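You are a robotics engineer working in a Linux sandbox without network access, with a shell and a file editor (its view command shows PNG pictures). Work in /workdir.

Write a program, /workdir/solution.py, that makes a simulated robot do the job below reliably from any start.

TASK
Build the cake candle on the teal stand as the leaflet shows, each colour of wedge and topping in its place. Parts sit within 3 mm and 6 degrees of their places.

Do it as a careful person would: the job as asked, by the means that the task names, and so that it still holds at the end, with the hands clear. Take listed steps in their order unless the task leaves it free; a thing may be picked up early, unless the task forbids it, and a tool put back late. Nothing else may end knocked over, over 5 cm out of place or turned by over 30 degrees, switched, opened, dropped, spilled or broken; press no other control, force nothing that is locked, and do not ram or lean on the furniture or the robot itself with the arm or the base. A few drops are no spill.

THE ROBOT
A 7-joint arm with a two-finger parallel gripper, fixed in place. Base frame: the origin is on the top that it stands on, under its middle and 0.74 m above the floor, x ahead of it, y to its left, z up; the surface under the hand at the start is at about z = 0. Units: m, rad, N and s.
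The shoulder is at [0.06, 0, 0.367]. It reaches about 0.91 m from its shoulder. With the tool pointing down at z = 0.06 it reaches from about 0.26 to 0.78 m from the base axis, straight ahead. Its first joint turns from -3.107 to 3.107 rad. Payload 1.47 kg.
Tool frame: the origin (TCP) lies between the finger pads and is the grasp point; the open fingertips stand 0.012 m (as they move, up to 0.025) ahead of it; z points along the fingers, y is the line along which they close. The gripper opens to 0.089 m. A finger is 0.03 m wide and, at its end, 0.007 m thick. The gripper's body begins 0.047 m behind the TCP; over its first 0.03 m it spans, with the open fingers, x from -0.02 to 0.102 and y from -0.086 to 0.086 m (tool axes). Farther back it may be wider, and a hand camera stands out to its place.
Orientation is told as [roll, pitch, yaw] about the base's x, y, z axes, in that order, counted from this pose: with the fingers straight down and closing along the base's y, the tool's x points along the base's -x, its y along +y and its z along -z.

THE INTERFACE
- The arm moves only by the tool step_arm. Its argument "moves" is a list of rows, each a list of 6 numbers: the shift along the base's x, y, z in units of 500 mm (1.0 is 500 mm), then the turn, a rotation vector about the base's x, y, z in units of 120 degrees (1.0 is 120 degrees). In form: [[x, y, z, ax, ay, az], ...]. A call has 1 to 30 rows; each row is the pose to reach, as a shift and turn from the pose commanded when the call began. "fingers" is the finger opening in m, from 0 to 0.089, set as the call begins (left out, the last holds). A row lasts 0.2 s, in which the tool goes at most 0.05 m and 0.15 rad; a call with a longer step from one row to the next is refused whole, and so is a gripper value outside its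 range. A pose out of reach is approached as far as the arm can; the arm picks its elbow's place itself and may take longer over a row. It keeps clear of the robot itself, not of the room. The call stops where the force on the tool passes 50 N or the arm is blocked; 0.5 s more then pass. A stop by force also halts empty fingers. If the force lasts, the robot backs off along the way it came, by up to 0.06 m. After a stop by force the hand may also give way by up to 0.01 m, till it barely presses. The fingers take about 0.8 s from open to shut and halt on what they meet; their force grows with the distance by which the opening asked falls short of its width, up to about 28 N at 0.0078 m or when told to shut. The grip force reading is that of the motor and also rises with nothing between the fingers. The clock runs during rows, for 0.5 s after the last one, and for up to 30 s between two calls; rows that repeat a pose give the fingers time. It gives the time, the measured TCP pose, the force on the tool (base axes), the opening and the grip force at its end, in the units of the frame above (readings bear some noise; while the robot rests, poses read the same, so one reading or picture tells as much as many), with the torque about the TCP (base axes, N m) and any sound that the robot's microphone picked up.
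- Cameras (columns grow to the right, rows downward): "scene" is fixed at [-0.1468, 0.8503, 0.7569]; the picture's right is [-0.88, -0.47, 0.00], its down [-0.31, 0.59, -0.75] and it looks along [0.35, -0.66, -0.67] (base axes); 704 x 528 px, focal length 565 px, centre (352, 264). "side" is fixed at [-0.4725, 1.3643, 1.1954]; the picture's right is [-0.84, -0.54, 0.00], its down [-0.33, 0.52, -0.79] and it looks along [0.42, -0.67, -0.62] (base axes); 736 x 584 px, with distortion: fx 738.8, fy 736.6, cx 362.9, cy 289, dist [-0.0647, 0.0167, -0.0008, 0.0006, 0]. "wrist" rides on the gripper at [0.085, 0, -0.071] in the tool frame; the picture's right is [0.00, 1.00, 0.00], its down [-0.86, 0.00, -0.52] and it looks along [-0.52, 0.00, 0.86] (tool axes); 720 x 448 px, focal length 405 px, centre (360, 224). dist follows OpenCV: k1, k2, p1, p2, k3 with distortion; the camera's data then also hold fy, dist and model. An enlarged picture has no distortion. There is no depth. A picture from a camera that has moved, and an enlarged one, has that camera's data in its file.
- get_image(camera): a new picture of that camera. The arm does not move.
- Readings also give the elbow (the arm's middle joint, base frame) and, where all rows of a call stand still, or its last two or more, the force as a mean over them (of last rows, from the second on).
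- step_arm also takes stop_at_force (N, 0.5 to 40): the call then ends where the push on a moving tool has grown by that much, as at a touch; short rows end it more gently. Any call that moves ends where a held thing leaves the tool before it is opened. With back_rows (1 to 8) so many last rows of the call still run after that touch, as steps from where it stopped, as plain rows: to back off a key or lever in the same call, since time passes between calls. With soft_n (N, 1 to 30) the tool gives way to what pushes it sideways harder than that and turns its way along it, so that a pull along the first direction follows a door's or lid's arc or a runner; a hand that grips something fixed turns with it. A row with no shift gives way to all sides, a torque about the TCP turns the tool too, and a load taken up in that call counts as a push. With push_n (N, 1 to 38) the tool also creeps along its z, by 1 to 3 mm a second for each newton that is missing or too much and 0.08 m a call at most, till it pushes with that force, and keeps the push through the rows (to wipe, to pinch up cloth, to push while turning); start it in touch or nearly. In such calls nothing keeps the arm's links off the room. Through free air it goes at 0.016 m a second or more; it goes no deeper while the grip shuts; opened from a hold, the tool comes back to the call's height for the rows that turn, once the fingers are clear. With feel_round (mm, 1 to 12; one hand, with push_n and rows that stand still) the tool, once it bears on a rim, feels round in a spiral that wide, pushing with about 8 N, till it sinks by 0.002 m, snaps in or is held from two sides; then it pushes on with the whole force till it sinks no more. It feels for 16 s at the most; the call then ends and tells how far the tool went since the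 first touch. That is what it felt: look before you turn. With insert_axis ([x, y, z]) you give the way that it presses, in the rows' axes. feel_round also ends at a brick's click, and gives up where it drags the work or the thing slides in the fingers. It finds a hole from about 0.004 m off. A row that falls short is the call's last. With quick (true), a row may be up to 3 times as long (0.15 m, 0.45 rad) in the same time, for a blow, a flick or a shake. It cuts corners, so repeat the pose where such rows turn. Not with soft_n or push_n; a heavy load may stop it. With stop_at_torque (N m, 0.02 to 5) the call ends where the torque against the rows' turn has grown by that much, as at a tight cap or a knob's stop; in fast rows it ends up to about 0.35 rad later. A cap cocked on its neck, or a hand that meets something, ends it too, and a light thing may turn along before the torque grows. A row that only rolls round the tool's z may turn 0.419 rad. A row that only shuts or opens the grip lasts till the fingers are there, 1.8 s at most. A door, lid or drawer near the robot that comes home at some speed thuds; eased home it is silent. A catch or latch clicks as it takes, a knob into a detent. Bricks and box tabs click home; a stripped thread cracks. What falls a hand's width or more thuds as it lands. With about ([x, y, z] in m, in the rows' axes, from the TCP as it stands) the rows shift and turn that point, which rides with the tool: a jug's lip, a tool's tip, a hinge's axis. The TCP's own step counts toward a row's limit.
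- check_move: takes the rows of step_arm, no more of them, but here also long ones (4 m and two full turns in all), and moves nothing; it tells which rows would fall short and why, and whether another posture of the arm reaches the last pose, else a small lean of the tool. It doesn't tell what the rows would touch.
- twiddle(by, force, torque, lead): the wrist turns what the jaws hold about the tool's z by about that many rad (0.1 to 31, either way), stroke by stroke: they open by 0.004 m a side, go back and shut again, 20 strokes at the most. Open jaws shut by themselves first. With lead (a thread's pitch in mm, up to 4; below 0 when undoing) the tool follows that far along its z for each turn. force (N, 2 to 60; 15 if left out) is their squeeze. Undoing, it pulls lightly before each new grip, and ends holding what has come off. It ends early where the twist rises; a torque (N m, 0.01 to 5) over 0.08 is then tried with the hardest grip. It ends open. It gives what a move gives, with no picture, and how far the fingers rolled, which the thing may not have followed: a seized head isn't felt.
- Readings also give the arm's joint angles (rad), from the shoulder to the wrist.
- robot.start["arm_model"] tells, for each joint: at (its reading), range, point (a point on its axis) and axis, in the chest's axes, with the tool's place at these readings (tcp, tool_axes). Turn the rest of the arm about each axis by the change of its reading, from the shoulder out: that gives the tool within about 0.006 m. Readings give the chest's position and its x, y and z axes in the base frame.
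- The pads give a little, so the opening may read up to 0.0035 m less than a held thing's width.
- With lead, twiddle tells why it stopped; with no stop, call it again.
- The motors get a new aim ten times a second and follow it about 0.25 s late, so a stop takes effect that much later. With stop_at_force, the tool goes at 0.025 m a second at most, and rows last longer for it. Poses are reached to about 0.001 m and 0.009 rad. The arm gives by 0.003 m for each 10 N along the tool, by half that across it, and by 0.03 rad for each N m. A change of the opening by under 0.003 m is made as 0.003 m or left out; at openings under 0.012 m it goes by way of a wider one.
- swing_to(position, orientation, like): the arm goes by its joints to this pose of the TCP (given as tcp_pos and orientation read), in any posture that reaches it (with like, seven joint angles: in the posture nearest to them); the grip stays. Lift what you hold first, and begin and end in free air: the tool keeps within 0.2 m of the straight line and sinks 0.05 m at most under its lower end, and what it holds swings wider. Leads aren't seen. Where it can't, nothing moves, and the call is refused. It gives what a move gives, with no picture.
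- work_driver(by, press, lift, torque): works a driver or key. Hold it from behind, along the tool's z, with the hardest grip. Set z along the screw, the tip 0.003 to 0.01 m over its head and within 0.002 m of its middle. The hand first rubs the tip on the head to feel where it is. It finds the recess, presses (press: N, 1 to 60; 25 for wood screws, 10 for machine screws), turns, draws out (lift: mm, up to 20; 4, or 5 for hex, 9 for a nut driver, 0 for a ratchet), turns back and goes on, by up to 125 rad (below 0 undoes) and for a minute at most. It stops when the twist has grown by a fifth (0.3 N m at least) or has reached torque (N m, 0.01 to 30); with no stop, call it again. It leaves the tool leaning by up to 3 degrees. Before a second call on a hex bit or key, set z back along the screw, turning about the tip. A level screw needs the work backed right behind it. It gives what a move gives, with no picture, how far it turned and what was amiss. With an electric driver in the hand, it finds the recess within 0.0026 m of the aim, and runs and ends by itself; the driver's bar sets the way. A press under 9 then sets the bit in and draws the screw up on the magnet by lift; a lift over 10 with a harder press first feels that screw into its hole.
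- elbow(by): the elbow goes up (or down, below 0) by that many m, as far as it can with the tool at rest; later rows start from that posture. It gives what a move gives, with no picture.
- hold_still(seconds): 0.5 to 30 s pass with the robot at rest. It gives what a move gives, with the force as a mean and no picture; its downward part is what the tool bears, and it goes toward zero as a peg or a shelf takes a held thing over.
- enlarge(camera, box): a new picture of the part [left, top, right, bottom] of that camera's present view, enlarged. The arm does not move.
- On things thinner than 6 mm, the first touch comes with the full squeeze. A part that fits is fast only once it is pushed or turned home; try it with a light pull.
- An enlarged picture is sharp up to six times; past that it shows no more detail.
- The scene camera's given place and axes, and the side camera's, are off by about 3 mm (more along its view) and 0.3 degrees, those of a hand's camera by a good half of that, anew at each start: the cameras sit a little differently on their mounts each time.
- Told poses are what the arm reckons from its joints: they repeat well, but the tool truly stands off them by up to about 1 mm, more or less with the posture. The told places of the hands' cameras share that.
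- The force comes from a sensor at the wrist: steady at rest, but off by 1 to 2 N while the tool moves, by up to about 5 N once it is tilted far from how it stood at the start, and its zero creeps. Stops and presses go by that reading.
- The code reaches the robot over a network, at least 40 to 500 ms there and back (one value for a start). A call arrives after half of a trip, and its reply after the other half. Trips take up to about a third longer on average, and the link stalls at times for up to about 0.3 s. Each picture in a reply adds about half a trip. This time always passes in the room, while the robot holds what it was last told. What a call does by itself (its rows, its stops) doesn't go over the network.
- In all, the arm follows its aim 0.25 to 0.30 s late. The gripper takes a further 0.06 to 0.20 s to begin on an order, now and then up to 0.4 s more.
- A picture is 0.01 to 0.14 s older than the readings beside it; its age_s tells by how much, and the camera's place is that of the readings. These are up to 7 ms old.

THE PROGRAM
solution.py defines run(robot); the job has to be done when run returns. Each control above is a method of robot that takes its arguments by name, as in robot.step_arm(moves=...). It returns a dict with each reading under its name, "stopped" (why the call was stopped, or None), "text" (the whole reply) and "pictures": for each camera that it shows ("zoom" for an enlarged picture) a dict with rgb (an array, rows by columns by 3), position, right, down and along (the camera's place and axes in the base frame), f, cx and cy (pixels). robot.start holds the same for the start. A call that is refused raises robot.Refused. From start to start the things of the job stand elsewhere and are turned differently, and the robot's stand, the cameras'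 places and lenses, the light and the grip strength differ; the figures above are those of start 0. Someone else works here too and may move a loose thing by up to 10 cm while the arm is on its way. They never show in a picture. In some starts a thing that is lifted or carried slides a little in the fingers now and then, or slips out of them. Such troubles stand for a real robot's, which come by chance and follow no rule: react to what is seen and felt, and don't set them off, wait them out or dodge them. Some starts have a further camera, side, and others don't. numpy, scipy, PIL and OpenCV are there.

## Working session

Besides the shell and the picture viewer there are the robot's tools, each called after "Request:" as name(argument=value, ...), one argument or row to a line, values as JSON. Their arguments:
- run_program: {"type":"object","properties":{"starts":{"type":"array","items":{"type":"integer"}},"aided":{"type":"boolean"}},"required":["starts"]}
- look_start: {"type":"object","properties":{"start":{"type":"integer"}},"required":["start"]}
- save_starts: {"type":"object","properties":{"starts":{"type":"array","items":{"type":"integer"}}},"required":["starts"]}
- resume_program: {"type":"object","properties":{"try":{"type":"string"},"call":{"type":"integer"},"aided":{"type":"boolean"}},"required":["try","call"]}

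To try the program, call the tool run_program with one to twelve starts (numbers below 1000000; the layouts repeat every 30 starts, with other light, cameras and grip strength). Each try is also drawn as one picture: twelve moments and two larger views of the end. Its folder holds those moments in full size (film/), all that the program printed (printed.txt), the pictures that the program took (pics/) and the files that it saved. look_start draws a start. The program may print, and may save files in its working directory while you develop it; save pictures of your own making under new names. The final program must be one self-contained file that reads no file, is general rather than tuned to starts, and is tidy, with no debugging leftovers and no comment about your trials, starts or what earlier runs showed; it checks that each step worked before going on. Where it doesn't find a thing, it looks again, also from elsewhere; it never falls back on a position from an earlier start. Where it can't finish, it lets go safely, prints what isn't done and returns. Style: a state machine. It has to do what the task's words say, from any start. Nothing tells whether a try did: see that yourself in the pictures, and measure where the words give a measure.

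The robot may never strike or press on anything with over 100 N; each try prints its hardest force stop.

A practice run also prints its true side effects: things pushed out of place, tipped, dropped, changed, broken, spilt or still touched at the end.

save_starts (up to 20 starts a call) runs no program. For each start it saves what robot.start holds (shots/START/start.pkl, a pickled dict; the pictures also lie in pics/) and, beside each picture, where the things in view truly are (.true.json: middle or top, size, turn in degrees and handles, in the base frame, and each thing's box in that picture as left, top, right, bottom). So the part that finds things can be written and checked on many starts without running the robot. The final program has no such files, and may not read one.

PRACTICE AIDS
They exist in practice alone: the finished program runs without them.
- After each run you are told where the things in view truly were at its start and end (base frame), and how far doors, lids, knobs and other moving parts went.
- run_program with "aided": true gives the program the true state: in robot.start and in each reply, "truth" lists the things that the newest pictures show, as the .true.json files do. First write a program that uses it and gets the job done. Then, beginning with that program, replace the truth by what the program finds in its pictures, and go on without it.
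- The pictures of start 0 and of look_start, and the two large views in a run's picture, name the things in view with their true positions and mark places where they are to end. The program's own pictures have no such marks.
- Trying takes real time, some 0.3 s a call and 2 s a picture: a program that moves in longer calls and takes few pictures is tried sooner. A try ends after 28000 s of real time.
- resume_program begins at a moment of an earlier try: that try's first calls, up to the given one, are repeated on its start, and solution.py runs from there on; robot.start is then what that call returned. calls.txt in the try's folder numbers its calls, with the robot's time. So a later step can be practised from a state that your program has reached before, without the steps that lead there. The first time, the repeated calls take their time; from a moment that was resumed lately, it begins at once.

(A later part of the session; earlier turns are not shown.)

```bash
cd /workdir && cat src/m0*.py src/m1*.py
```

```text
"""Build the wax cake candle on its stand.

The program is a state machine (class Job).  It finds the parts with the wrist
camera by fitting their shapes to the pictures, plans each transfer against a
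model of the hand, the arm and the table, and looks at every part again before
it is gripped, before it is set down and after it is let go.
Lengths are metres, angles radians, poses 4 x 4 matrices in the base frame.
"""
import enum
import functools
import itertools
from dataclasses import dataclass, field

import cv2
import numpy as np
from scipy import ndimage
from scipy.linalg import block_diag
from scipy.spatial import ConvexHull, KDTree
from scipy.spatial.transform import Rotation

MM = 0.001
DEG = np.pi / 180
EX, EY, EZ = np.eye(3)


# ---------------------------------------------------------------- geometry

def turn(vector):
    """Rotation matrices from rotation vectors."""
    return Rotation.from_rotvec(vector).as_matrix()


def turn_vector(matrix):
    return Rotation.from_matrix(matrix).as_rotvec()


def pose(position=(0, 0, 0), rotation=None):
    result = np.eye(4)
    result[:3, 3] = position
    if rotation is not None:
        result[:3, :3] = rotation
    return result


def flat_pose(x, y, z, yaw):
    return pose((x, y, z), turn(yaw * EZ))


def shifted(poses, shift):
    result = np.array(poses)
    result[..., :3, 3] += shift
    return result


def twist(frame, centre, motion):
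    """A frame after a shift and a turn about a centre, six numbers in all."""
    rotation = turn(motion[3:])
    return pose(centre + motion[:3] - rotation @ centre, rotation) @ frame


def place(poses, points):
    """Points given in the frame of one or many poses, in the outer frame."""
    points = np.asarray(points, float)
    if points.ndim == 1:
        return poses[..., :3, :3] @ points + poses[..., :3, 3]
    return points @ np.swapaxes(poses[..., :3, :3], -1, -2) + poses[..., None, :3, 3]


def norm(vectors):
    return np.linalg.norm(vectors, axis=-1)


def unit(vectors):
    return vectors / np.maximum(norm(vectors), 1e-12)[..., None]


def heading(angle):
    return np.array([np.cos(angle), np.sin(angle), 0.0])


def bearing(vector):
    return np.arctan2(vector[..., 1], vector[..., 0])


def wrap(angle, period=2 * np.pi):
    return (angle + period / 2) % period - period / 2


def yaw_of(frame):
    return bearing(frame[..., :3, 0])


def tilt_of(frame):
    return np.arccos(np.clip(frame[..., 2, 2], -1, 1))


def angle_between(first, second):
    """How far two frames are turned from each other."""
    return norm(turn_vector(first[:3, :3].T @ second[:3, :3]))


def swivel(start, end):
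    """The smallest rotation that takes one direction to another."""
    axis = np.cross(start, end)
    return turn(unit(axis) * np.arctan2(norm(axis), start @ end))


def box(xs, ys, zs):
    """Corners of a box given in millimetres."""
    return np.array(list(itertools.product(xs, ys, zs)), float) * MM


def prism(outline, low, high):
    """Corners of an upright prism given in millimetres."""
    return np.array([(x, y, z) for z in (low, high) for x, y in outline]) * MM


def lathe(profile, sides=20, centre=(0, 0)):
    """Corners of a turned shape from (height, radius) pairs in millimetres."""
    return np.array([(centre[0] + r * np.cos(a), centre[1] + r * np.sin(a), z)
                     for z, r in profile for a in circle(sides)]) * MM


def bands(outline, heights):
    """Points on level lines round an upright prism given in millimetres, each with the
    direction of its line and that of its face."""
    rows = []
    for start, end in itertools.pairwise(np.array([*outline, outline[0]])):
        along, count = unit(np.r_[end - start, 0]), max(int(norm(end - start) / 3), 1)
        facing = np.cross(along, EZ) * np.sign(np.cross(along, EZ)[:2] @ start)
        rows += [(np.r_[start + (end - start) * (k + 0.5) / count, z] * MM, along, facing)
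                 for k in range(count) for z in heights]
    return np.array(rows)


def chunks(count, size):
    return [slice(start, start + size) for start in range(0, count, size)]


def grid(*axes):
    """All points whose coordinates come from the given lists."""
    return np.stack(np.meshgrid(*axes, indexing="ij"), -1).reshape(-1, len(axes))


def span(reach, step):
    count = round(reach / step)
    return np.arange(-count, count + 1) * step


def circle(count):
    return np.arange(count) * 2 * np.pi / count


def footprint(points):
    """The sides of the smallest convex patch of table under the points."""
    return ConvexHull(points[:, :2]).equations


def outside(sides, points):
    """How far points lie outside the sides of a footprint."""
    return (points[..., :2] @ sides[:, :2].T + sides[:, 2]).max(-1)


def skin(corners, step):
    """Points about a step apart on the surface of a convex piece."""
    points = []
    for a, b, c in corners[ConvexHull(corners).simplices]:
        count = int(max(norm(a - b), norm(b - c), norm(c - a)) / step * 1.5) + 2
        shares = grid(*[np.linspace(0, 1, count)] * 2)
        points.append(a + shares[shares.sum(1) < 1.001] @ [b - a, c - a])
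    points = np.vstack([corners] + points)
    return points[np.unique(np.round(points / step), axis=0, return_index=True)[1]]


# ---------------------------------------------------------------- the kit

@dataclass(eq=False)
class Kind:
    """A sort of thing.  Its frame has z up its axis and the origin at its foot."""
    name: str
    family: str
    colour: str
    solids: list        # convex pieces that make up its bulk
    painted: list       # convex pieces, or flat faces, that show its colour
    holes: tuple = ()   # flat circles that show dark
    lines: np.ndarray = None    # bands that show on its sides
    rests: tuple = ()   # rotation vectors of the ways it can lie on a table
    turns: int = 1      # how many times a turn about its axis repeats it; 0 if round
    count: int = 1
    grain: float = 2 * MM
    deck: float = None  # the height at which other things can lie on it
    sockets: tuple = ()     # the mouths of its holes for pegs
    waist: tuple = None     # a topping's height and width where it is widest

    def corners(self):
        return np.vstack(self.solids)

    def middle(self):
        return (self.solids[0].min(0) + self.solids[0].max(0)) / 2

    def radius(self):
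        return norm(self.corners - self.middle).max()

    def walls(self):
        return [np.unique(ConvexHull(s).equations.round(6), axis=0) for s in self.solids]

    def cloud(self):
        return np.vstack([skin(solid, self.grain) for solid in self.solids])

    def resting(self, spot, rotation, height=0.0):
        """The frame in which it is turned so and lies with its middle over a spot."""
        origin = np.r_[spot[:2], 0] - rotation @ self.middle
        origin[2] = height - (self.corners @ rotation[2]).min()
        return pose(origin, rotation)

    def nested(self, socket, rotation):
        """The frame in which a topping is turned so and has its peg, or else its belly, in a hole."""
        rise = -(self.solids[0] @ rotation[2]).min()
        if tilt_of(rotation) < 55 * DEG:
            along = -(rise + SOCKET_CHAMFER) / rotation[2, 2]
        else:
            along, rise = self.waist[0] * MM, rise - SOCKET_CHAMFER
        return pose(socket + np.r_[-along * rotation[:2, 2], rise], rotation)

    def twin(self, frame, like):
        """Of the frames in which it looks as it does in one, the nearest to another."""
        rest = frame[:3, :3].T @ like[:3, :3]
        spin = np.arctan2(rest[1, 0] - rest[0, 1], rest[0, 0] + rest[1, 1])
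        if self.turns:
            spin -= wrap(spin, 2 * np.pi / self.turns)
        return frame @ flat_pose(0, 0, 0, spin)


@dataclass(eq=False)
class Thing:
    kind: Kind
    frame: np.ndarray

    @property
    def middle(self):
        return place(self.frame, self.kind.middle)

    @property
    def upright(self):
        return tilt_of(self.frame) < 25 * DEG

    @property
    def level(self):
        return place(self.frame, self.kind.corners)[:, 2].min()

    @property
    def deck(self):
        """The level at which things can lie on it, if they can."""
        return self.frame[2, 3] + self.kind.deck if self.kind.deck and self.upright else None

    @property
    def sockets(self):
        return [place(self.frame, socket) for socket in self.kind.sockets] if self.upright else []

    def covers(self, points, margin):
        """Whether points lie over or under its bulk."""
        return outside(footprint(place(self.frame, self.kind.solids[0])), points) < margin

    def holds(self, points):
        """Whether each point lies inside the thing."""
        local = place(np.linalg.inv(self.frame), points)
        return np.any([(local @ walls[:, :3].T + walls[:, 3]).max(-1) < 0
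                       for walls in self.kind.walls], 0)


def screened(eye, things, points):
    """Whether any of the things stands between an eye and each point."""
    hidden = np.zeros(len(points), bool)
    for thing in things:
        inverse = np.linalg.inv(thing.frame)
        start, ends = place(inverse, eye), place(inverse, points)
        near = norm(np.cross(unit(ends - start), thing.kind.middle - start)) < thing.kind.radius
        for walls in thing.kind.walls if near.any() else ():
            outside = walls[:, :3] @ start + walls[:, 3] - 0.7 * MM
            rate = (ends[near] - start) @ walls[:, :3].T + 1e-12
            enter = np.where(rate < 0, -outside / rate, 0).max(1)
            leave = np.where(rate > 0, -outside / rate, 1).min(1)
            hidden[near] |= enter < np.minimum(leave, 1 - 2 * MM / norm(ends[near] - start))
    return hidden


WEDGE_RADIUS = 46.8 * MM
WEDGE_OUTLINE = [(-23.8, -9.5), (-23.8, 9.5), (-22.0, 11.3)] + [
    (71 * np.cos(a) - 46.8, 71 * np.sin(a)) for a in np.linspace(27.6, -27.6, 9) * DEG
] + [(-22.0, -11.3)]
WEDGE_HOLE = np.array([6.0, 0, 40]) * MM
WEDGE_RESTS = (90 * DEG * heading(30 * DEG), -90 * DEG * heading(-30 * DEG),
               90 * DEG * EY, -90 * DEG * EY, 169.5 * DEG * EY)
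SOCKET_CHAMFER = 1.6 * MM
PEG_LENGTH = 8.9 * MM
PEG = lathe([(0, 2.5), (1, 3.4), (9.5, 3.4)], 12)
STRAWBERRY = lathe([(8.9, 7.5), (11, 10), (15, 11.3), (19, 11.3), (24.2, 10.4), (28.7, 8.3),
                    (32.2, 5.8), (34.4, 3), (35, 1)])
BLUEBERRY = lathe([(8.8, 5), (9.8, 7), (12, 8.8), (15, 9.9), (17.8, 10.2), (20.6, 9.9),
                   (23.6, 8.6), (26.4, 6), (27.4, 3.5)])
SWIRL = lathe([(8.8, 9.2), (12.6, 11.6), (19.6, 10.5), (24.6, 7.5), (29, 3.9), (33, 1)], 16)
CANDLE_SEAT = 68.3 * MM
PETALS = [lathe([(0, 7.5), (11.8, 7.5), (13, 6.3)], 14, 10 * heading(a)[:2]) for a in circle(6)]


def tilts(*degrees):
    return tuple(d * DEG * EY for d in degrees)


def wedge_kind(colour):
    return Kind(colour + " wedge", "wedge", colour,
                [prism(WEDGE_OUTLINE, 0, 40), lathe([(40, 1.2), (47, 1.2)], 6, (-14.5, 0))],
                [prism(0.985 * np.array(WEDGE_OUTLINE), 39.6, 39.6)],
                [lathe([(38.4, 4.2)], 16, (6, 0))],
                bands(WEDGE_OUTLINE, (0, 10.8, 15.8, 25.8, 29.3)), WEDGE_RESTS, count=2,
                deck=WEDGE_HOLE[2], sockets=[WEDGE_HOLE])


def topping_kind(name, colour, body, waist, rests):
    return Kind(name, "topping", colour, [body, PEG], [body, PEG], rests=rests, turns=0, count=2,
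                waist=waist)


KINDS = {kind.name: kind for kind in (
    wedge_kind("pink"), wedge_kind("brown"), wedge_kind("yellow"),
    Kind("candle", "candle", "white",
         [lathe([(0, 21), (68.3, 21)], 28), lathe([(68.3, 1.3), (90, 1.3)], 6)],
         [lathe([(68.3, 20.2)], 28)], (), bands([21 * heading(a)[:2] for a in circle(120)], (0,)),
         tilts(90), turns=0),
    topping_kind("strawberry", "red", STRAWBERRY, (18, 22.9), tilts(122)),
    topping_kind("blueberry", "blue", BLUEBERRY, (17.8, 20), tilts(82, 127)),
    topping_kind("cream swirl", "white", SWIRL, (15.5, 23.4), tilts(53, 128)),
    Kind("flower", "flower", "purple", [np.vstack(PETALS)],
         PETALS + [lathe([(0, 12), (13, 12)], 6)], [lathe([(11.4, 2.5)], 12)], turns=6),
)}

STAND_FLOOR = 30 * MM
STAND = Kind("stand", "stand", "teal",
             [lathe([(25, 80), (36, 80)], 60), lathe([(0, 50), (25, 50)])],
             [lathe([(26, 77), (29, 80), (34, 80), (36, 78)], 72)], turns=0, grain=3 * MM,
             deck=STAND_FLOOR)
RACK_HOLES = np.array([(x, 0, 18) for x in range(-125, 126, 50)]) * MM
RACK_BAR = box((-150, 150), (-20, 20), (0, 18))
RACK = Kind("rack", "rack", "rack", [RACK_BAR], [RACK_BAR[1::2]],
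            [lathe([(-1.6, 4.2)], 16) + hole for hole in RACK_HOLES], turns=2, grain=3 * MM,
            deck=RACK_HOLES[0, 2], sockets=RACK_HOLES)
LEAFLET_FACE = np.array([(x, y, z) for x in (-210, 210) for y, z in ((0, 0), (141, 265))]) * MM
LEAFLET = Kind("leaflet", "leaflet", "white",
               [np.vstack([LEAFLET_FACE, box((-210, 210), (193,), (0,))])], [LEAFLET_FACE],
               grain=5 * MM)
WALL_BEHIND_LEAFLET = 0.19
ROBOT = Kind("robot", "robot", "black",
             [box((-140, 140), (-130, 213), (70, 100)), lathe([(0, 90), (70, 90)], 20, (60, 0)),
              lathe([(100, 68), (440, 68)], 16, (60, 0)),
              lathe([(100, 35), (900, 35)], 10, (-100, 170))], [], grain=6 * MM, deck=0.1)cat: 'src/m0*.py': No such file or directory
```

```bash
cd /workdir && cat src/m2*.py src/m3*.py
```

```text
# ---------------------------------------------------------------- the arm

TOOL_DOWN = np.diag([-1.0, 1.0, -1.0])
FULLY_OPEN = 0.089
CAMERA = pose((0.085, 0, -0.071), turn(-31.1 * DEG * EY) @ turn(90 * DEG * EZ))


def fingertip(opening):
    """How far the fingertips stand ahead of the TCP."""
    return np.sqrt(0.0547 ** 2 - ((opening - 0.017) / 2) ** 2) - 0.0292


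def finger_kind(side):
    """One finger's rubber, plate and backing, from the middle of its tip's inner edge."""
    pieces = []
    for half, end, corner, faces in ((13.9, -1.6, 1.5, (0.1, 2.1)), (15.7, -0.6, 3, (2.1, 7.3)),
                                     (8.5, -9.3, 3.5, (5, 13.7))):
        arc = [(half - corner * (1 - np.cos(a)), end - corner * (1 - np.sin(a)))
               for a in np.linspace(0, 90 * DEG, 4)] + [(half, -40)]
        pieces.append(np.array([(way * x, side * y, z) for x, z in arc for way in (1, -1)
                                for y in faces]) * MM)
    return Kind("finger", "finger", "black", pieces, pieces)


FINGERS = {side: finger_kind(side) for side in (1, -1)}


def fingers_at(tool, opening):
    return [Thing(kind, tool @ pose((0, side * opening / 2, fingertip(opening))))
            for side, kind in FINGERS.items()]


def links_at(tool, opening):
    """The knuckles and links behind the fingers, as the hand's camera sees them."""
    heel = np.array([0, opening / 2, fingertip(opening)])
    corners = np.vstack([heel + box((-11, 13), (5, 22), (-27, -48)),
                         box((-11, 13), (0, 12), (-40, -65)) + (42 * MM + 0.36 * opening) * EY])
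    return [Thing(Kind("link", "finger", "black", [corners * (1, side, 1)], []), tool)
            for side in (1, -1)]


class Kinematics:
    """Forward and inverse kinematics for many postures at once."""

    def __init__(self, start):
        model = start["arm_model"]
        chest = pose(start["chest position"], np.array(start["chest axes"]).T)
        self.at = np.array(model["at"])
        self.limits = np.array(model["range"])
        self.points = place(chest, model["point"])
        self.axes = unit(np.array(model["axis"]) @ chest[:3, :3].T)
        self.tool = chest @ pose(model["tcp"], np.array(model["tool_axes"]).T)
        self.shoulder = self.points[1]

    def forward(self, joints):
        """Tool poses, and a point and the direction of each joint's axis."""
        count = len(joints)
        link = np.tile(np.eye(4), (count, 1, 1))
        points, axes = np.empty((2, count, 7, 3))
        for j in range(7):
            points[:, j] = place(link, self.points[j])
            axes[:, j] = link[:, :3, :3] @ self.axes[j]
            spin = turn((joints[:, j, None] - self.at[j]) * self.axes[j])
            link[:, :3, :3] = link[:, :3, :3] @ spin
            link[:, :3, 3] = points[:, j] - link[:, :3, :3] @ self.points[j]
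        return link @ self.tool, points, axes

    def solve(self, goals, seeds=None):
        """Elbow-up postures for tool poses, and which of them reach their pose."""
        if seeds is None:
            joints = np.tile([0, 0.6, 0, 1.9, 0, 0.7, 0], (len(goals), 1))
            joints[:, 0] = bearing(place(goals, (0, 0, -0.25)) - self.shoulder)
            rest = np.swapaxes(self.forward(joints)[0][:, :3, :3], 1, 2) @ goals[:, :3, :3]
            joints[:, 6] = np.arctan2(rest[:, 1, 0] - rest[:, 0, 1], rest[:, 0, 0] + rest[:, 1, 1])
        else:
            joints = np.array(seeds)
        low, high = self.limits[:6].T + [[0.1], [-0.1]]
        low[3] = 0.45
        upright = np.array([0, 0, 1, 0, 0.15, 0, 0])
        for pull in [3e-3] * 6 + [3e-4] * 6 + [1e-5] * 4:
            tool, points, axes = self.forward(joints)
            error = np.hstack([goals[:, :3, 3] - tool[:, :3, 3], 0.3 * turn_vector(
                goals[:, :3, :3] @ np.swapaxes(tool[:, :3, :3], 1, 2))])
            slopes = np.concatenate([np.cross(axes, tool[:, None, :3, 3] - points), 0.3 * axes], 2)
            normal = slopes @ np.swapaxes(slopes, 1, 2) + np.diag(pull * (upright + 0.3))
            push = slopes @ error[..., None] - (pull * upright * joints)[..., None]
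            step = np.linalg.solve(normal, push)[..., 0]
            joints += step / np.maximum(np.abs(step).max(1, keepdims=True) / 0.5, 1)
            joints[:, :6] = np.clip(joints[:, :6], low, high)
        if seeds is None:
            joints[:, 6] = wrap(joints[:, 6])
        good = (norm(error) < 1.5 * MM) & (np.abs(joints[:, 6]) < self.limits[6, 1] - 0.15)
        return joints, good & (joints[:, 5] > -1.2) & (joints[:, 5] < 2.4)


class Arm:
    """Moves the robot and keeps its latest readings."""

    def __init__(self, robot):
        self.robot = robot
        self.kinematics = Kinematics(robot.start)
        self._read(robot.start)
        self.aim = self.tool.copy()

    def _read(self, reply):
        rotation = Rotation.from_euler("xyz", reply["orientation"]).as_matrix() @ TOOL_DOWN
        self.tool = pose(reply["tcp_pos"], rotation)
        self.joints = np.array(reply["joint angles"])
        self.opening = reply["opening"]
        self.force = np.array(reply["wrist_force"])
        self.stopped = reply["stopped"]
        self.bumped = "force" in (self.stopped or "") or "block" in (self.stopped or "")

    def _arrive(self, reply, goal):
        self._read(reply)
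        arrived = not self.stopped and norm(self.tool[:3, 3] - goal[:3, 3]) < 4 * MM
        self.aim = goal.copy() if arrived else self.tool.copy()
        return arrived

    def swing(self, goal, joints):
        """Go by the joints to a pose; tells whether the tool got there."""
        angles = Rotation.from_matrix(goal[:3, :3] @ TOOL_DOWN).as_euler("xyz")
        try:
            reply = self.robot.swing_to(position=goal[:3, 3].tolist(),
                                        orientation=angles.tolist(), like=joints.tolist())
        except self.robot.Refused:
            steps = int(np.abs(joints - self.joints).sum() / 0.05) + 2
            tools = [*self.kinematics.forward(np.linspace(self.joints, joints, steps)[1:])[0], goal]
            return all(self.follow(tools[chunk]) for chunk in chunks(len(tools), 20))
        return self._arrive(reply, goal)

    def follow(self, tools, **options):
        """Go through poses, one a row; tells whether the tool got to the last."""
        rows = [np.r_[(tool - self.aim)[:3, 3] / 0.5,
                      turn_vector(tool[:3, :3] @ self.aim[:3, :3].T) / (120 * DEG)].tolist()
                for tool in tools]
        return self._arrive(self.robot.step_arm(moves=rows, **options), tools[-1])

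    def slide(self, goal, speed=0.1, rests=0, **options):
        """Go straight to a pose; tells whether the tool got there."""
        motion = np.r_[(goal - self.aim)[:3, 3], turn_vector(goal[:3, :3] @ self.aim[:3, :3].T)]
        count = int(np.clip(np.ceil(max(norm(motion[:3]) / (0.2 * speed), norm(motion[3:]) / 0.1)),
                            1, 30 - rests))
        return self.follow([twist(self.aim, self.aim[:3, 3], motion * min(k / count, 1))
                            for k in range(1, count + rests + 1)], **options)

    def lower(self, goal, way, touch, beyond=0.0):
        """Come slowly down a way to a pose, or a little beyond, till the tool meets something;
        tells how far short of the pose it ended."""
        back = unit(way)
        halt = shifted(goal, 12 * MM * back)
        if self.slide(halt, 0.02, stop_at_force=touch):
            offset = halt @ np.linalg.inv(self.tool)
            self.slide(offset @ shifted(goal, -beyond * back), 0.006, stop_at_force=touch)
        return (self.tool - goal)[:3, 3] @ back

    def fingers(self, opening):
        return self.slide(self.aim, rests=2, fingers=float(np.clip(opening, 0, FULLY_OPEN)))


# ---------------------------------------------------------------- pictures

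# Each colour is a line from lit to shaded in (log R/G, log G/B, log G), counted
# from the colour of the table in the same picture, with its spread about that line.
SHADES = {
    "wood": (0.030, [(-0.03, -0.06, 0.3), (0, 0, 0), (0.05, 0.12, -0.5), (0.08, 0.17, -1.2),
                     (0, 0, -1.2), (0, 0, 0)]),
    "rack": (0.025, [(0.06, 0.02, 0.15), (0.15, 0.19, -0.55), (0.2, 0.24, -1.1)]),
    "white": (0.035, [(-0.14, -0.3, 0.5), (-0.09, -0.19, 0.2), (-0.04, -0.11, -0.4),
                      (-0.11, -0.25, -0.6), (-0.11, -0.25, 0.1)]),
    "black": (0.055, [(-0.15, -0.33, -0.8), (-0.08, -0.2, -1.6), (0, -0.15, -3)]),
    "brown": (0.040, [(-0.02, -0.28, -0.3), (0.2, -0.12, -1.15), (0.27, -0.02, -1.7)]),
    "pink": (0.060, [(0.2, -0.42, 0.2), (0.42, -0.5, -0.3), (0.45, -0.3, -0.9)]),
    "yellow": (0.045, [(-0.03, 0.22, 0.35), (0.03, 0.66, 0.1), (0.09, 0.75, -0.6)]),
    "red": (0.120, [(0.75, -0.15, -0.8), (1.25, -0.3, -1.5), (1.0, 0, -2.3)]),
    "blue": (0.070, [(-0.12, -0.62, -0.5), (-0.28, -0.88, -0.9), (-0.15, -0.65, -1.8)]),
    "purple": (0.050, [(0.02, -0.6, 0.1), (0.12, -0.73, -0.3), (0.16, -0.62, -1.1)]),
    "teal": (0.045, [(-0.25, -0.28, 0.5), (-0.32, -0.26, 0.1), (-0.34, -0.2, -1.0)]),
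}
COLOURS = list(SHADES) + ["other"]
SHADE_LOW = np.array([-0.8, -1.3, -3.0])
SHADE_STEP = np.array([0.0125, 0.0125, 0.1])
SHADE_CELLS = np.array([192, 192, 40])


@functools.cache
def colour_table():
    """The number of the nearest colour for each cell of the colour space."""
    scale = np.array([1, 0.75, 0.2], np.float32)
    cells = (np.indices(SHADE_CELLS).reshape(3, -1).T + 0.5) * SHADE_STEP + SHADE_LOW
    cells = cells.astype(np.float32) * scale
    least = np.full(len(cells), 5.0, np.float32)
    table = np.full(len(cells), COLOURS.index("other"), np.uint8)
    for number, (spread, line) in enumerate(SHADES.values()):
        for start, end in itertools.pairwise(np.array(line, np.float32) * scale):
            share = np.clip((cells - start) @ (end - start) / norm(end - start) ** 2, 0, 1)
            distance = norm(cells - start - share[:, None] * (end - start)) / spread
            table[distance < least] = number
            least = np.minimum(least, distance)
    return table.reshape(SHADE_CELLS)


def label_colours(rgb):
    """The number of the colour of each pixel."""
    smooth = cv2.GaussianBlur(rgb.astype(np.float32), (0, 0), 0.8)
    red, green, blue = np.moveaxis(np.log(smooth + 4), 2, 0)
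    shades = np.dstack([red - green, green - blue, green])
    some = shades[::4, ::4].reshape(-1, 3)
    wooden = np.all((some > (0.03, 0.2, 4.0)) & (some < (0.3, 0.58, 5.5)), 1)
    shades -= np.median(some[wooden], 0) if wooden.sum() > 200 else (0.15, 0.32, 5.0)
    clipped = smooth[..., 0] > 247
    shades[clipped, 0] = np.maximum(shades[clipped, 0], np.minimum(shades[clipped, 1] / 2, 0))
    cell = np.clip(((shades - SHADE_LOW) / SHADE_STEP).astype(int), 0, SHADE_CELLS - 1)
    return colour_table()[cell[..., 0], cell[..., 1], cell[..., 2]]


class View:
    """A picture of the wrist camera, with the colour of each pixel."""

    def __init__(self, picture, mount, tool, opening):
        self.tool, self.fingers = tool, fingers_at(tool, opening)
        axes = np.array([picture[name] for name in ("right", "down", "along")]).T
        self.told = pose(picture["position"], turn(turn_vector(axes)))
        self.camera = self.told @ mount
        self.focal = picture["f"]
        self.centre = np.array([picture["cx"], picture["cy"]]) - 0.5
        self.rgb = np.ascontiguousarray(picture["rgb"])
        self.size = np.array(self.rgb.shape[1::-1])
        self.labels = label_colours(self.rgb)
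        self.shielded = self.paint(self.fingers, 3) | self.paint(links_at(tool, opening), 6)

    @property
    def eye(self):
        return self.camera[:3, 3]

    def mask(self, *colours):
        return np.isin(self.labels, [COLOURS.index(c) for c in colours]).astype(np.uint8)

    def depth(self, points):
        return np.maximum((points - self.eye) @ self.camera[:3, 2], 5 * MM)

    def project(self, points):
        across = (points - self.eye) @ self.camera[:3, :2]
        return self.centre + self.focal * across / self.depth(points)[..., None]

    def on_level(self, pixels, height):
        """Where the rays through pixels meet a level."""
        rays = (pixels - self.centre) / self.focal @ self.camera[:3, :2].T + self.camera[:3, 2]
        return self.eye + rays * (height - self.eye[2]) / np.minimum(rays[..., 2:], -0.05)

    def pick(self, image, pixels):
        cell = np.clip(np.rint(pixels), 0, self.size - 1).astype(int)
        return image[cell[..., 1], cell[..., 0]]

    def frames(self, pixels, border=3):
        return np.all((pixels > border) & (pixels < self.size - 1 - border), -1)

    def shows(self, pixels):
        """Whether pixels are in the picture and not on the hand."""
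        return self.frames(pixels) & (self.pick(self.shielded, pixels) == 0)

    def hides(self, things, points):
        return screened(self.eye, things, points)

    def polygon(self, corners):
        """The corners that bound a convex piece in the picture, in order, and their pixels."""
        pixels = self.project(corners)
        order = cv2.convexHull(pixels.astype(np.float32), returnPoints=False)[:, 0]
        return corners[order], pixels[order]

    def outline(self, frame, pieces, count):
        """Points along the joint outline of convex pieces, their pixels and outward normals."""
        polygons = [self.polygon(place(frame, piece)) for piece in pieces]
        sides = [np.roll(pixels, -1, 0) - pixels for _, pixels in polygons]
        normals = [unit(side[:, ::-1] * (1, -1)) for side in sides]
        step = max(sum(norm(side).sum() for side in sides) / count, 1.0)
        found = []
        for k, (corners, _) in enumerate(polygons):
            ends = np.r_[0, np.cumsum(norm(sides[k]))]
            along = np.interp(np.arange(step / 2, ends[-1], step), ends, np.arange(len(ends)))
            side = along.astype(int)
            points = corners[side] + (along - side)[:, None] * (
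                np.roll(corners, -1, 0) - corners)[side]
            pixels = self.project(points)
            free = np.ones(len(points), bool)
            for other, (_, bounds) in enumerate(polygons):
                if other != k:
                    free &= (pixels @ normals[other].T
                             - np.sum(bounds * normals[other], 1)).max(1) > 0.7
            found.append((points[free], pixels[free], normals[k][side][free]))
        return [np.concatenate(column) for column in zip(*found)]

    def paint(self, things, margin):
        """A mask of the pixels that the things cover."""
        image = np.zeros(self.labels.shape, np.uint8)
        for thing in things:
            for solid in thing.kind.solids:
                pixels = self.polygon(place(thing.frame, solid))[1]
                cv2.fillConvexPoly(image, np.clip(pixels, -3e4, 3e4).round().astype(np.int32), 1)
        return cv2.dilate(image, np.ones((2 * margin + 1,) * 2))


# ---------------------------------------------------------------- fitting shapes to pictures

ARM_ERROR = 0.7 * MM        # how far two views may disagree
SHAPE_ERROR = 0.3 * MM      # how far an outline may lie from its model's
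# How many degrees a part may pitch, roll and spin between the pads.
LOOSENESS = {"wedge": (3.5, 0.3, 0.5), "candle": (2.5, 0.3, 0.5), "topping": (1, 2, 2),
             "flower": (2, 0.3, 8)}


def match(kind, frame, views, others=(), shifts=np.zeros((1, 3)), slack=1.5 * MM):
    """For each shift of a frame and each view: the share of the outline that is in sight,
    and how much more of the kind's colour lies just inside it than just outside."""
    middle = place(frame, kind.middle)
    sights, scores = np.zeros((2, len(shifts), len(views)))
    for k, view in enumerate(views):
        gap = max(slack * view.focal / view.depth(middle), 1.5)
        moves = (view.project(middle + shifts) - view.project(middle))[:, None]
        shares = []
        for pieces, side in ((kind.painted, -1), (kind.solids, 1)):
            points, pixels, normals = view.outline(frame, pieces, 60)
            samples = pixels + side * gap * normals + moves
            seen = view.shows(samples) & ~view.hides(others, points)
            if side > 0:
                alike = [other for other in others if other.kind.colour == kind.colour]
                seen &= ~view.hides(alike, view.on_level(pixels + gap * normals, 0))
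            coloured = view.pick(view.labels, samples) == COLOURS.index(kind.colour)
            shares.append((coloured & seen).sum(1) / (seen.sum(1) + 1))
            if side < 0:
                sights[:, k] = seen.sum(1) / max(len(points), 1)
        scores[:, k] = shares[0] - shares[1]
    return sights, scores


def agreement(sights, scores):
    """One score for all views, which is lower where little was in sight."""
    return np.sum(sights * scores, -1) / np.maximum(sights.sum(-1) + 0.05, 0.7)


def best_match(kind, frames, views, others, shifts, **options):
    """The shifted frame that agrees best with the views, and its score."""
    scores = np.array([agreement(*match(kind, frame, views, others, shifts, **options))
                       for frame in frames])
    best = np.argmax(scores.max(1))
    plateau = scores[best] > scores[best].max() - 0.02
    return shifted(frames[best], shifts[plateau].mean(0)), scores[best].max()


def features(thing, view):
    """Where a thing should show edges: points, their pixels, the edges' normals in the
    picture, and which of them are on its outline."""
    kind, rotation = thing.kind, thing.frame[:3, :3]
    found = [view.outline(thing.frame, kind.painted, 160)]
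    if (view.eye - thing.middle) @ rotation[:, 2] > 0:
        found += [view.outline(thing.frame, [hole], 20) for hole in kind.holes]
    if kind.lines is not None and view.depth(thing.middle) < 0.2:
        points = place(thing.frame, kind.lines[:, 0])
        facing = np.sum(unit(view.eye - points) * (kind.lines[:, 2] @ rotation.T), 1) > 0.25
        pixels = view.project(points)
        along = unit(view.project(points + MM * kind.lines[:, 1] @ rotation.T) - pixels)
        found.append((points[facing], pixels[facing], along[facing, ::-1] * (1, -1)))
    points, pixels, normals = (np.concatenate(column) for column in zip(*found))
    return points, pixels, normals, np.arange(len(points)) < len(found[0][0])


def edges(thing, view, others, reach):
    """Colour edges near a thing's features: the points, how many pixels each moves across
    its edge for a shift in space and for a swelling, how far off the edge is and how clear."""
    points, pixels, normals, outer = features(thing, view)
    seen = view.frames(pixels, 6) if thing in view.fingers else view.shows(pixels)
    seen &= ~view.hides(others, points)
    if seen.sum() < 8:
        return np.zeros((0, 3)), np.zeros((0, 3)), np.zeros(0), np.zeros(0), np.zeros(0)
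    points, pixels, normals, outer = points[seen], pixels[seen], normals[seen], outer[seen]
    offsets = span(reach + 1.5, 0.5)
    samples = pixels[:, None] + offsets[:, None] * normals[:, None]
    beside = normals[:, None, ::-1] * (1, -1)
    profile = sum(cv2.remap(view.rgb, (samples + k * beside).astype(np.float32), None,
                            cv2.INTER_LINEAR).astype(float) for k in (-1, 0, 1)) / 3
    change = profile[:, 4:] - profile[:, :-4]
    contrast = norm(change - 0.6 * change.mean(2, keepdims=True))
    offsets = offsets[2:-2]
    peaks = (contrast[:, 1:-1] >= contrast[:, :-2]) & (contrast[:, 1:-1] > contrast[:, 2:])
    merit = peaks * np.sqrt(contrast[:, 1:-1]) * np.exp(-0.5 * (offsets[1:-1] / reach) ** 2)
    rows, peak = np.arange(len(points)), merit.argmax(1) + 1
    before, top, after = (contrast[rows, peak + k] for k in (-1, 0, 1))
    offset = offsets[peak] + 0.25 * np.clip(
        (after - before) / np.maximum(2 * top - before - after, 1e-6), -1, 1)
    clear = np.clip((top - 4) / 12, 0, 1) * (merit.max(1) > 0)
    outward = np.sum(normals * (pixels - view.centre), 1, keepdims=True)
    slopes = np.hstack([view.focal * normals, -outward]) @ view.camera[:3, :3].T
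    depth = view.depth(points)
    return points, slopes / depth[:, None], outer * view.focal / depth, offset, clear


def robust_step(slopes, offsets, weights, so_far):
    """Least squares that heeds outliers little, for unknowns of unit spread."""
    step, trust = np.zeros(len(so_far)), weights
    for spread in (1.5, 1.0, 0.7, 0.7):
        trust = weights / (1 + ((offsets - slopes @ step) / spread) ** 2)
        weighted = slopes.T * trust
        step = np.linalg.solve(weighted @ slopes + np.eye(len(step)), weighted @ offsets - so_far)
    return step, trust


def freedom(shifts=(), turns=()):
    """The motions a fit may make, each as long as it is likely."""
    return np.array([np.r_[s, 0, 0, 0] for s in shifts] + [np.r_[0, 0, 0, t] for t in turns]).T


def refine(things, views, others, motions):
    """Moves things as one body onto the edges in the views, above all the first; tells what
    share of their features found an edge."""
    starts, centre = [thing.frame for thing in things], things[0].middle
    amounts = np.zeros(motions.shape[1])
    for reach in (4, 3, 2.5, 2.5):
        found, errors = [], []
        for view, thing in itertools.product(views, things):
            points, slopes, swells, offsets, clear = edges(
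                thing, view, [t for t in (*others, *things) if t is not thing], reach)
            found.append((np.hstack([slopes, np.cross(points - things[0].middle, slopes)]),
                          offsets, clear))
            errors.append(np.c_[ARM_ERROR * (view is not views[0]) * slopes, SHAPE_ERROR * swells])
        slopes, offsets, clear = (np.concatenate(column) for column in zip(*found))
        step, trust = robust_step(np.hstack([slopes @ motions, block_diag(*errors)]), offsets,
                                  0.3 * clear, np.r_[amounts, np.zeros(4 * len(errors))])
        amounts += step[:len(amounts)]
        for thing, start in zip(things, starts):
            thing.frame = twist(start, centre, motions @ amounts)
    return trust.sum() / 0.3 / max(len(trust), 30)


def fit_held(part, view):
    """Finds how a part has slid and turned between the pads; tells how well it then fits."""
    closing = view.tool[:3, 1]
    level = unit(np.cross(closing, EZ))
    up = np.cross(level, closing)
    pitch, roll, spin = LOOSENESS[part.kind.family]
    motions = freedom((0.9 * MM * level, 1.2 * MM * up, 0.3 * MM * closing),
                      (pitch * DEG * closing, roll * DEG * level, spin * DEG * up))
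    turns = [np.zeros(3)] + [way * 2 * spread * DEG * axis for way in (1, -1)
                             for spread, axis in ((pitch, closing), (spin, up)) if spread > 2]
    fits = []
    for sink, twirl in itertools.product((0, 2.5, -2.5, 5, 7.5), turns):
        copy = Thing(part.kind, twist(part.frame, part.middle, np.r_[-sink * MM * up, twirl]))
        quality = refine([copy], [view], view.fingers, motions)
        fits.append((quality - 0.015 * abs(sink) - 0.04 * twirl.any(), quality, copy.frame))
    _, quality, part.frame = max(fits, key=lambda fit: fit[0])
    return quality


def calibrate(views):
    """How the camera truly sits on the hand, from the outline of the fingers in the views."""
    spreads = np.array([1.5] * 3 + [2] * 3) * MM
    amounts = np.zeros(6)
    for reach in (10, 6, 4, 3, 2):
        blocks = []
        for view, finger in ((view, finger) for view in views for finger in view.fingers):
            points, slopes, _, offsets, clear = edges(finger, view, (), reach)
            clear *= place(np.linalg.inv(finger.frame), points)[:, 2] > -0.03
            moved = np.hstack([slopes @ view.told[:3, :3],
                               np.cross(points - view.eye, slopes) @ view.told[:3, :3]])
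            blocks.append((-moved * spreads, offsets, 0.1 * clear))
        amounts += robust_step(*(np.concatenate(column) for column in zip(*blocks)), amounts)[0]
        mount = twist(np.eye(4), np.zeros(3), amounts * spreads)
        for view in views:
            view.camera = view.told @ mount
    return mount
```

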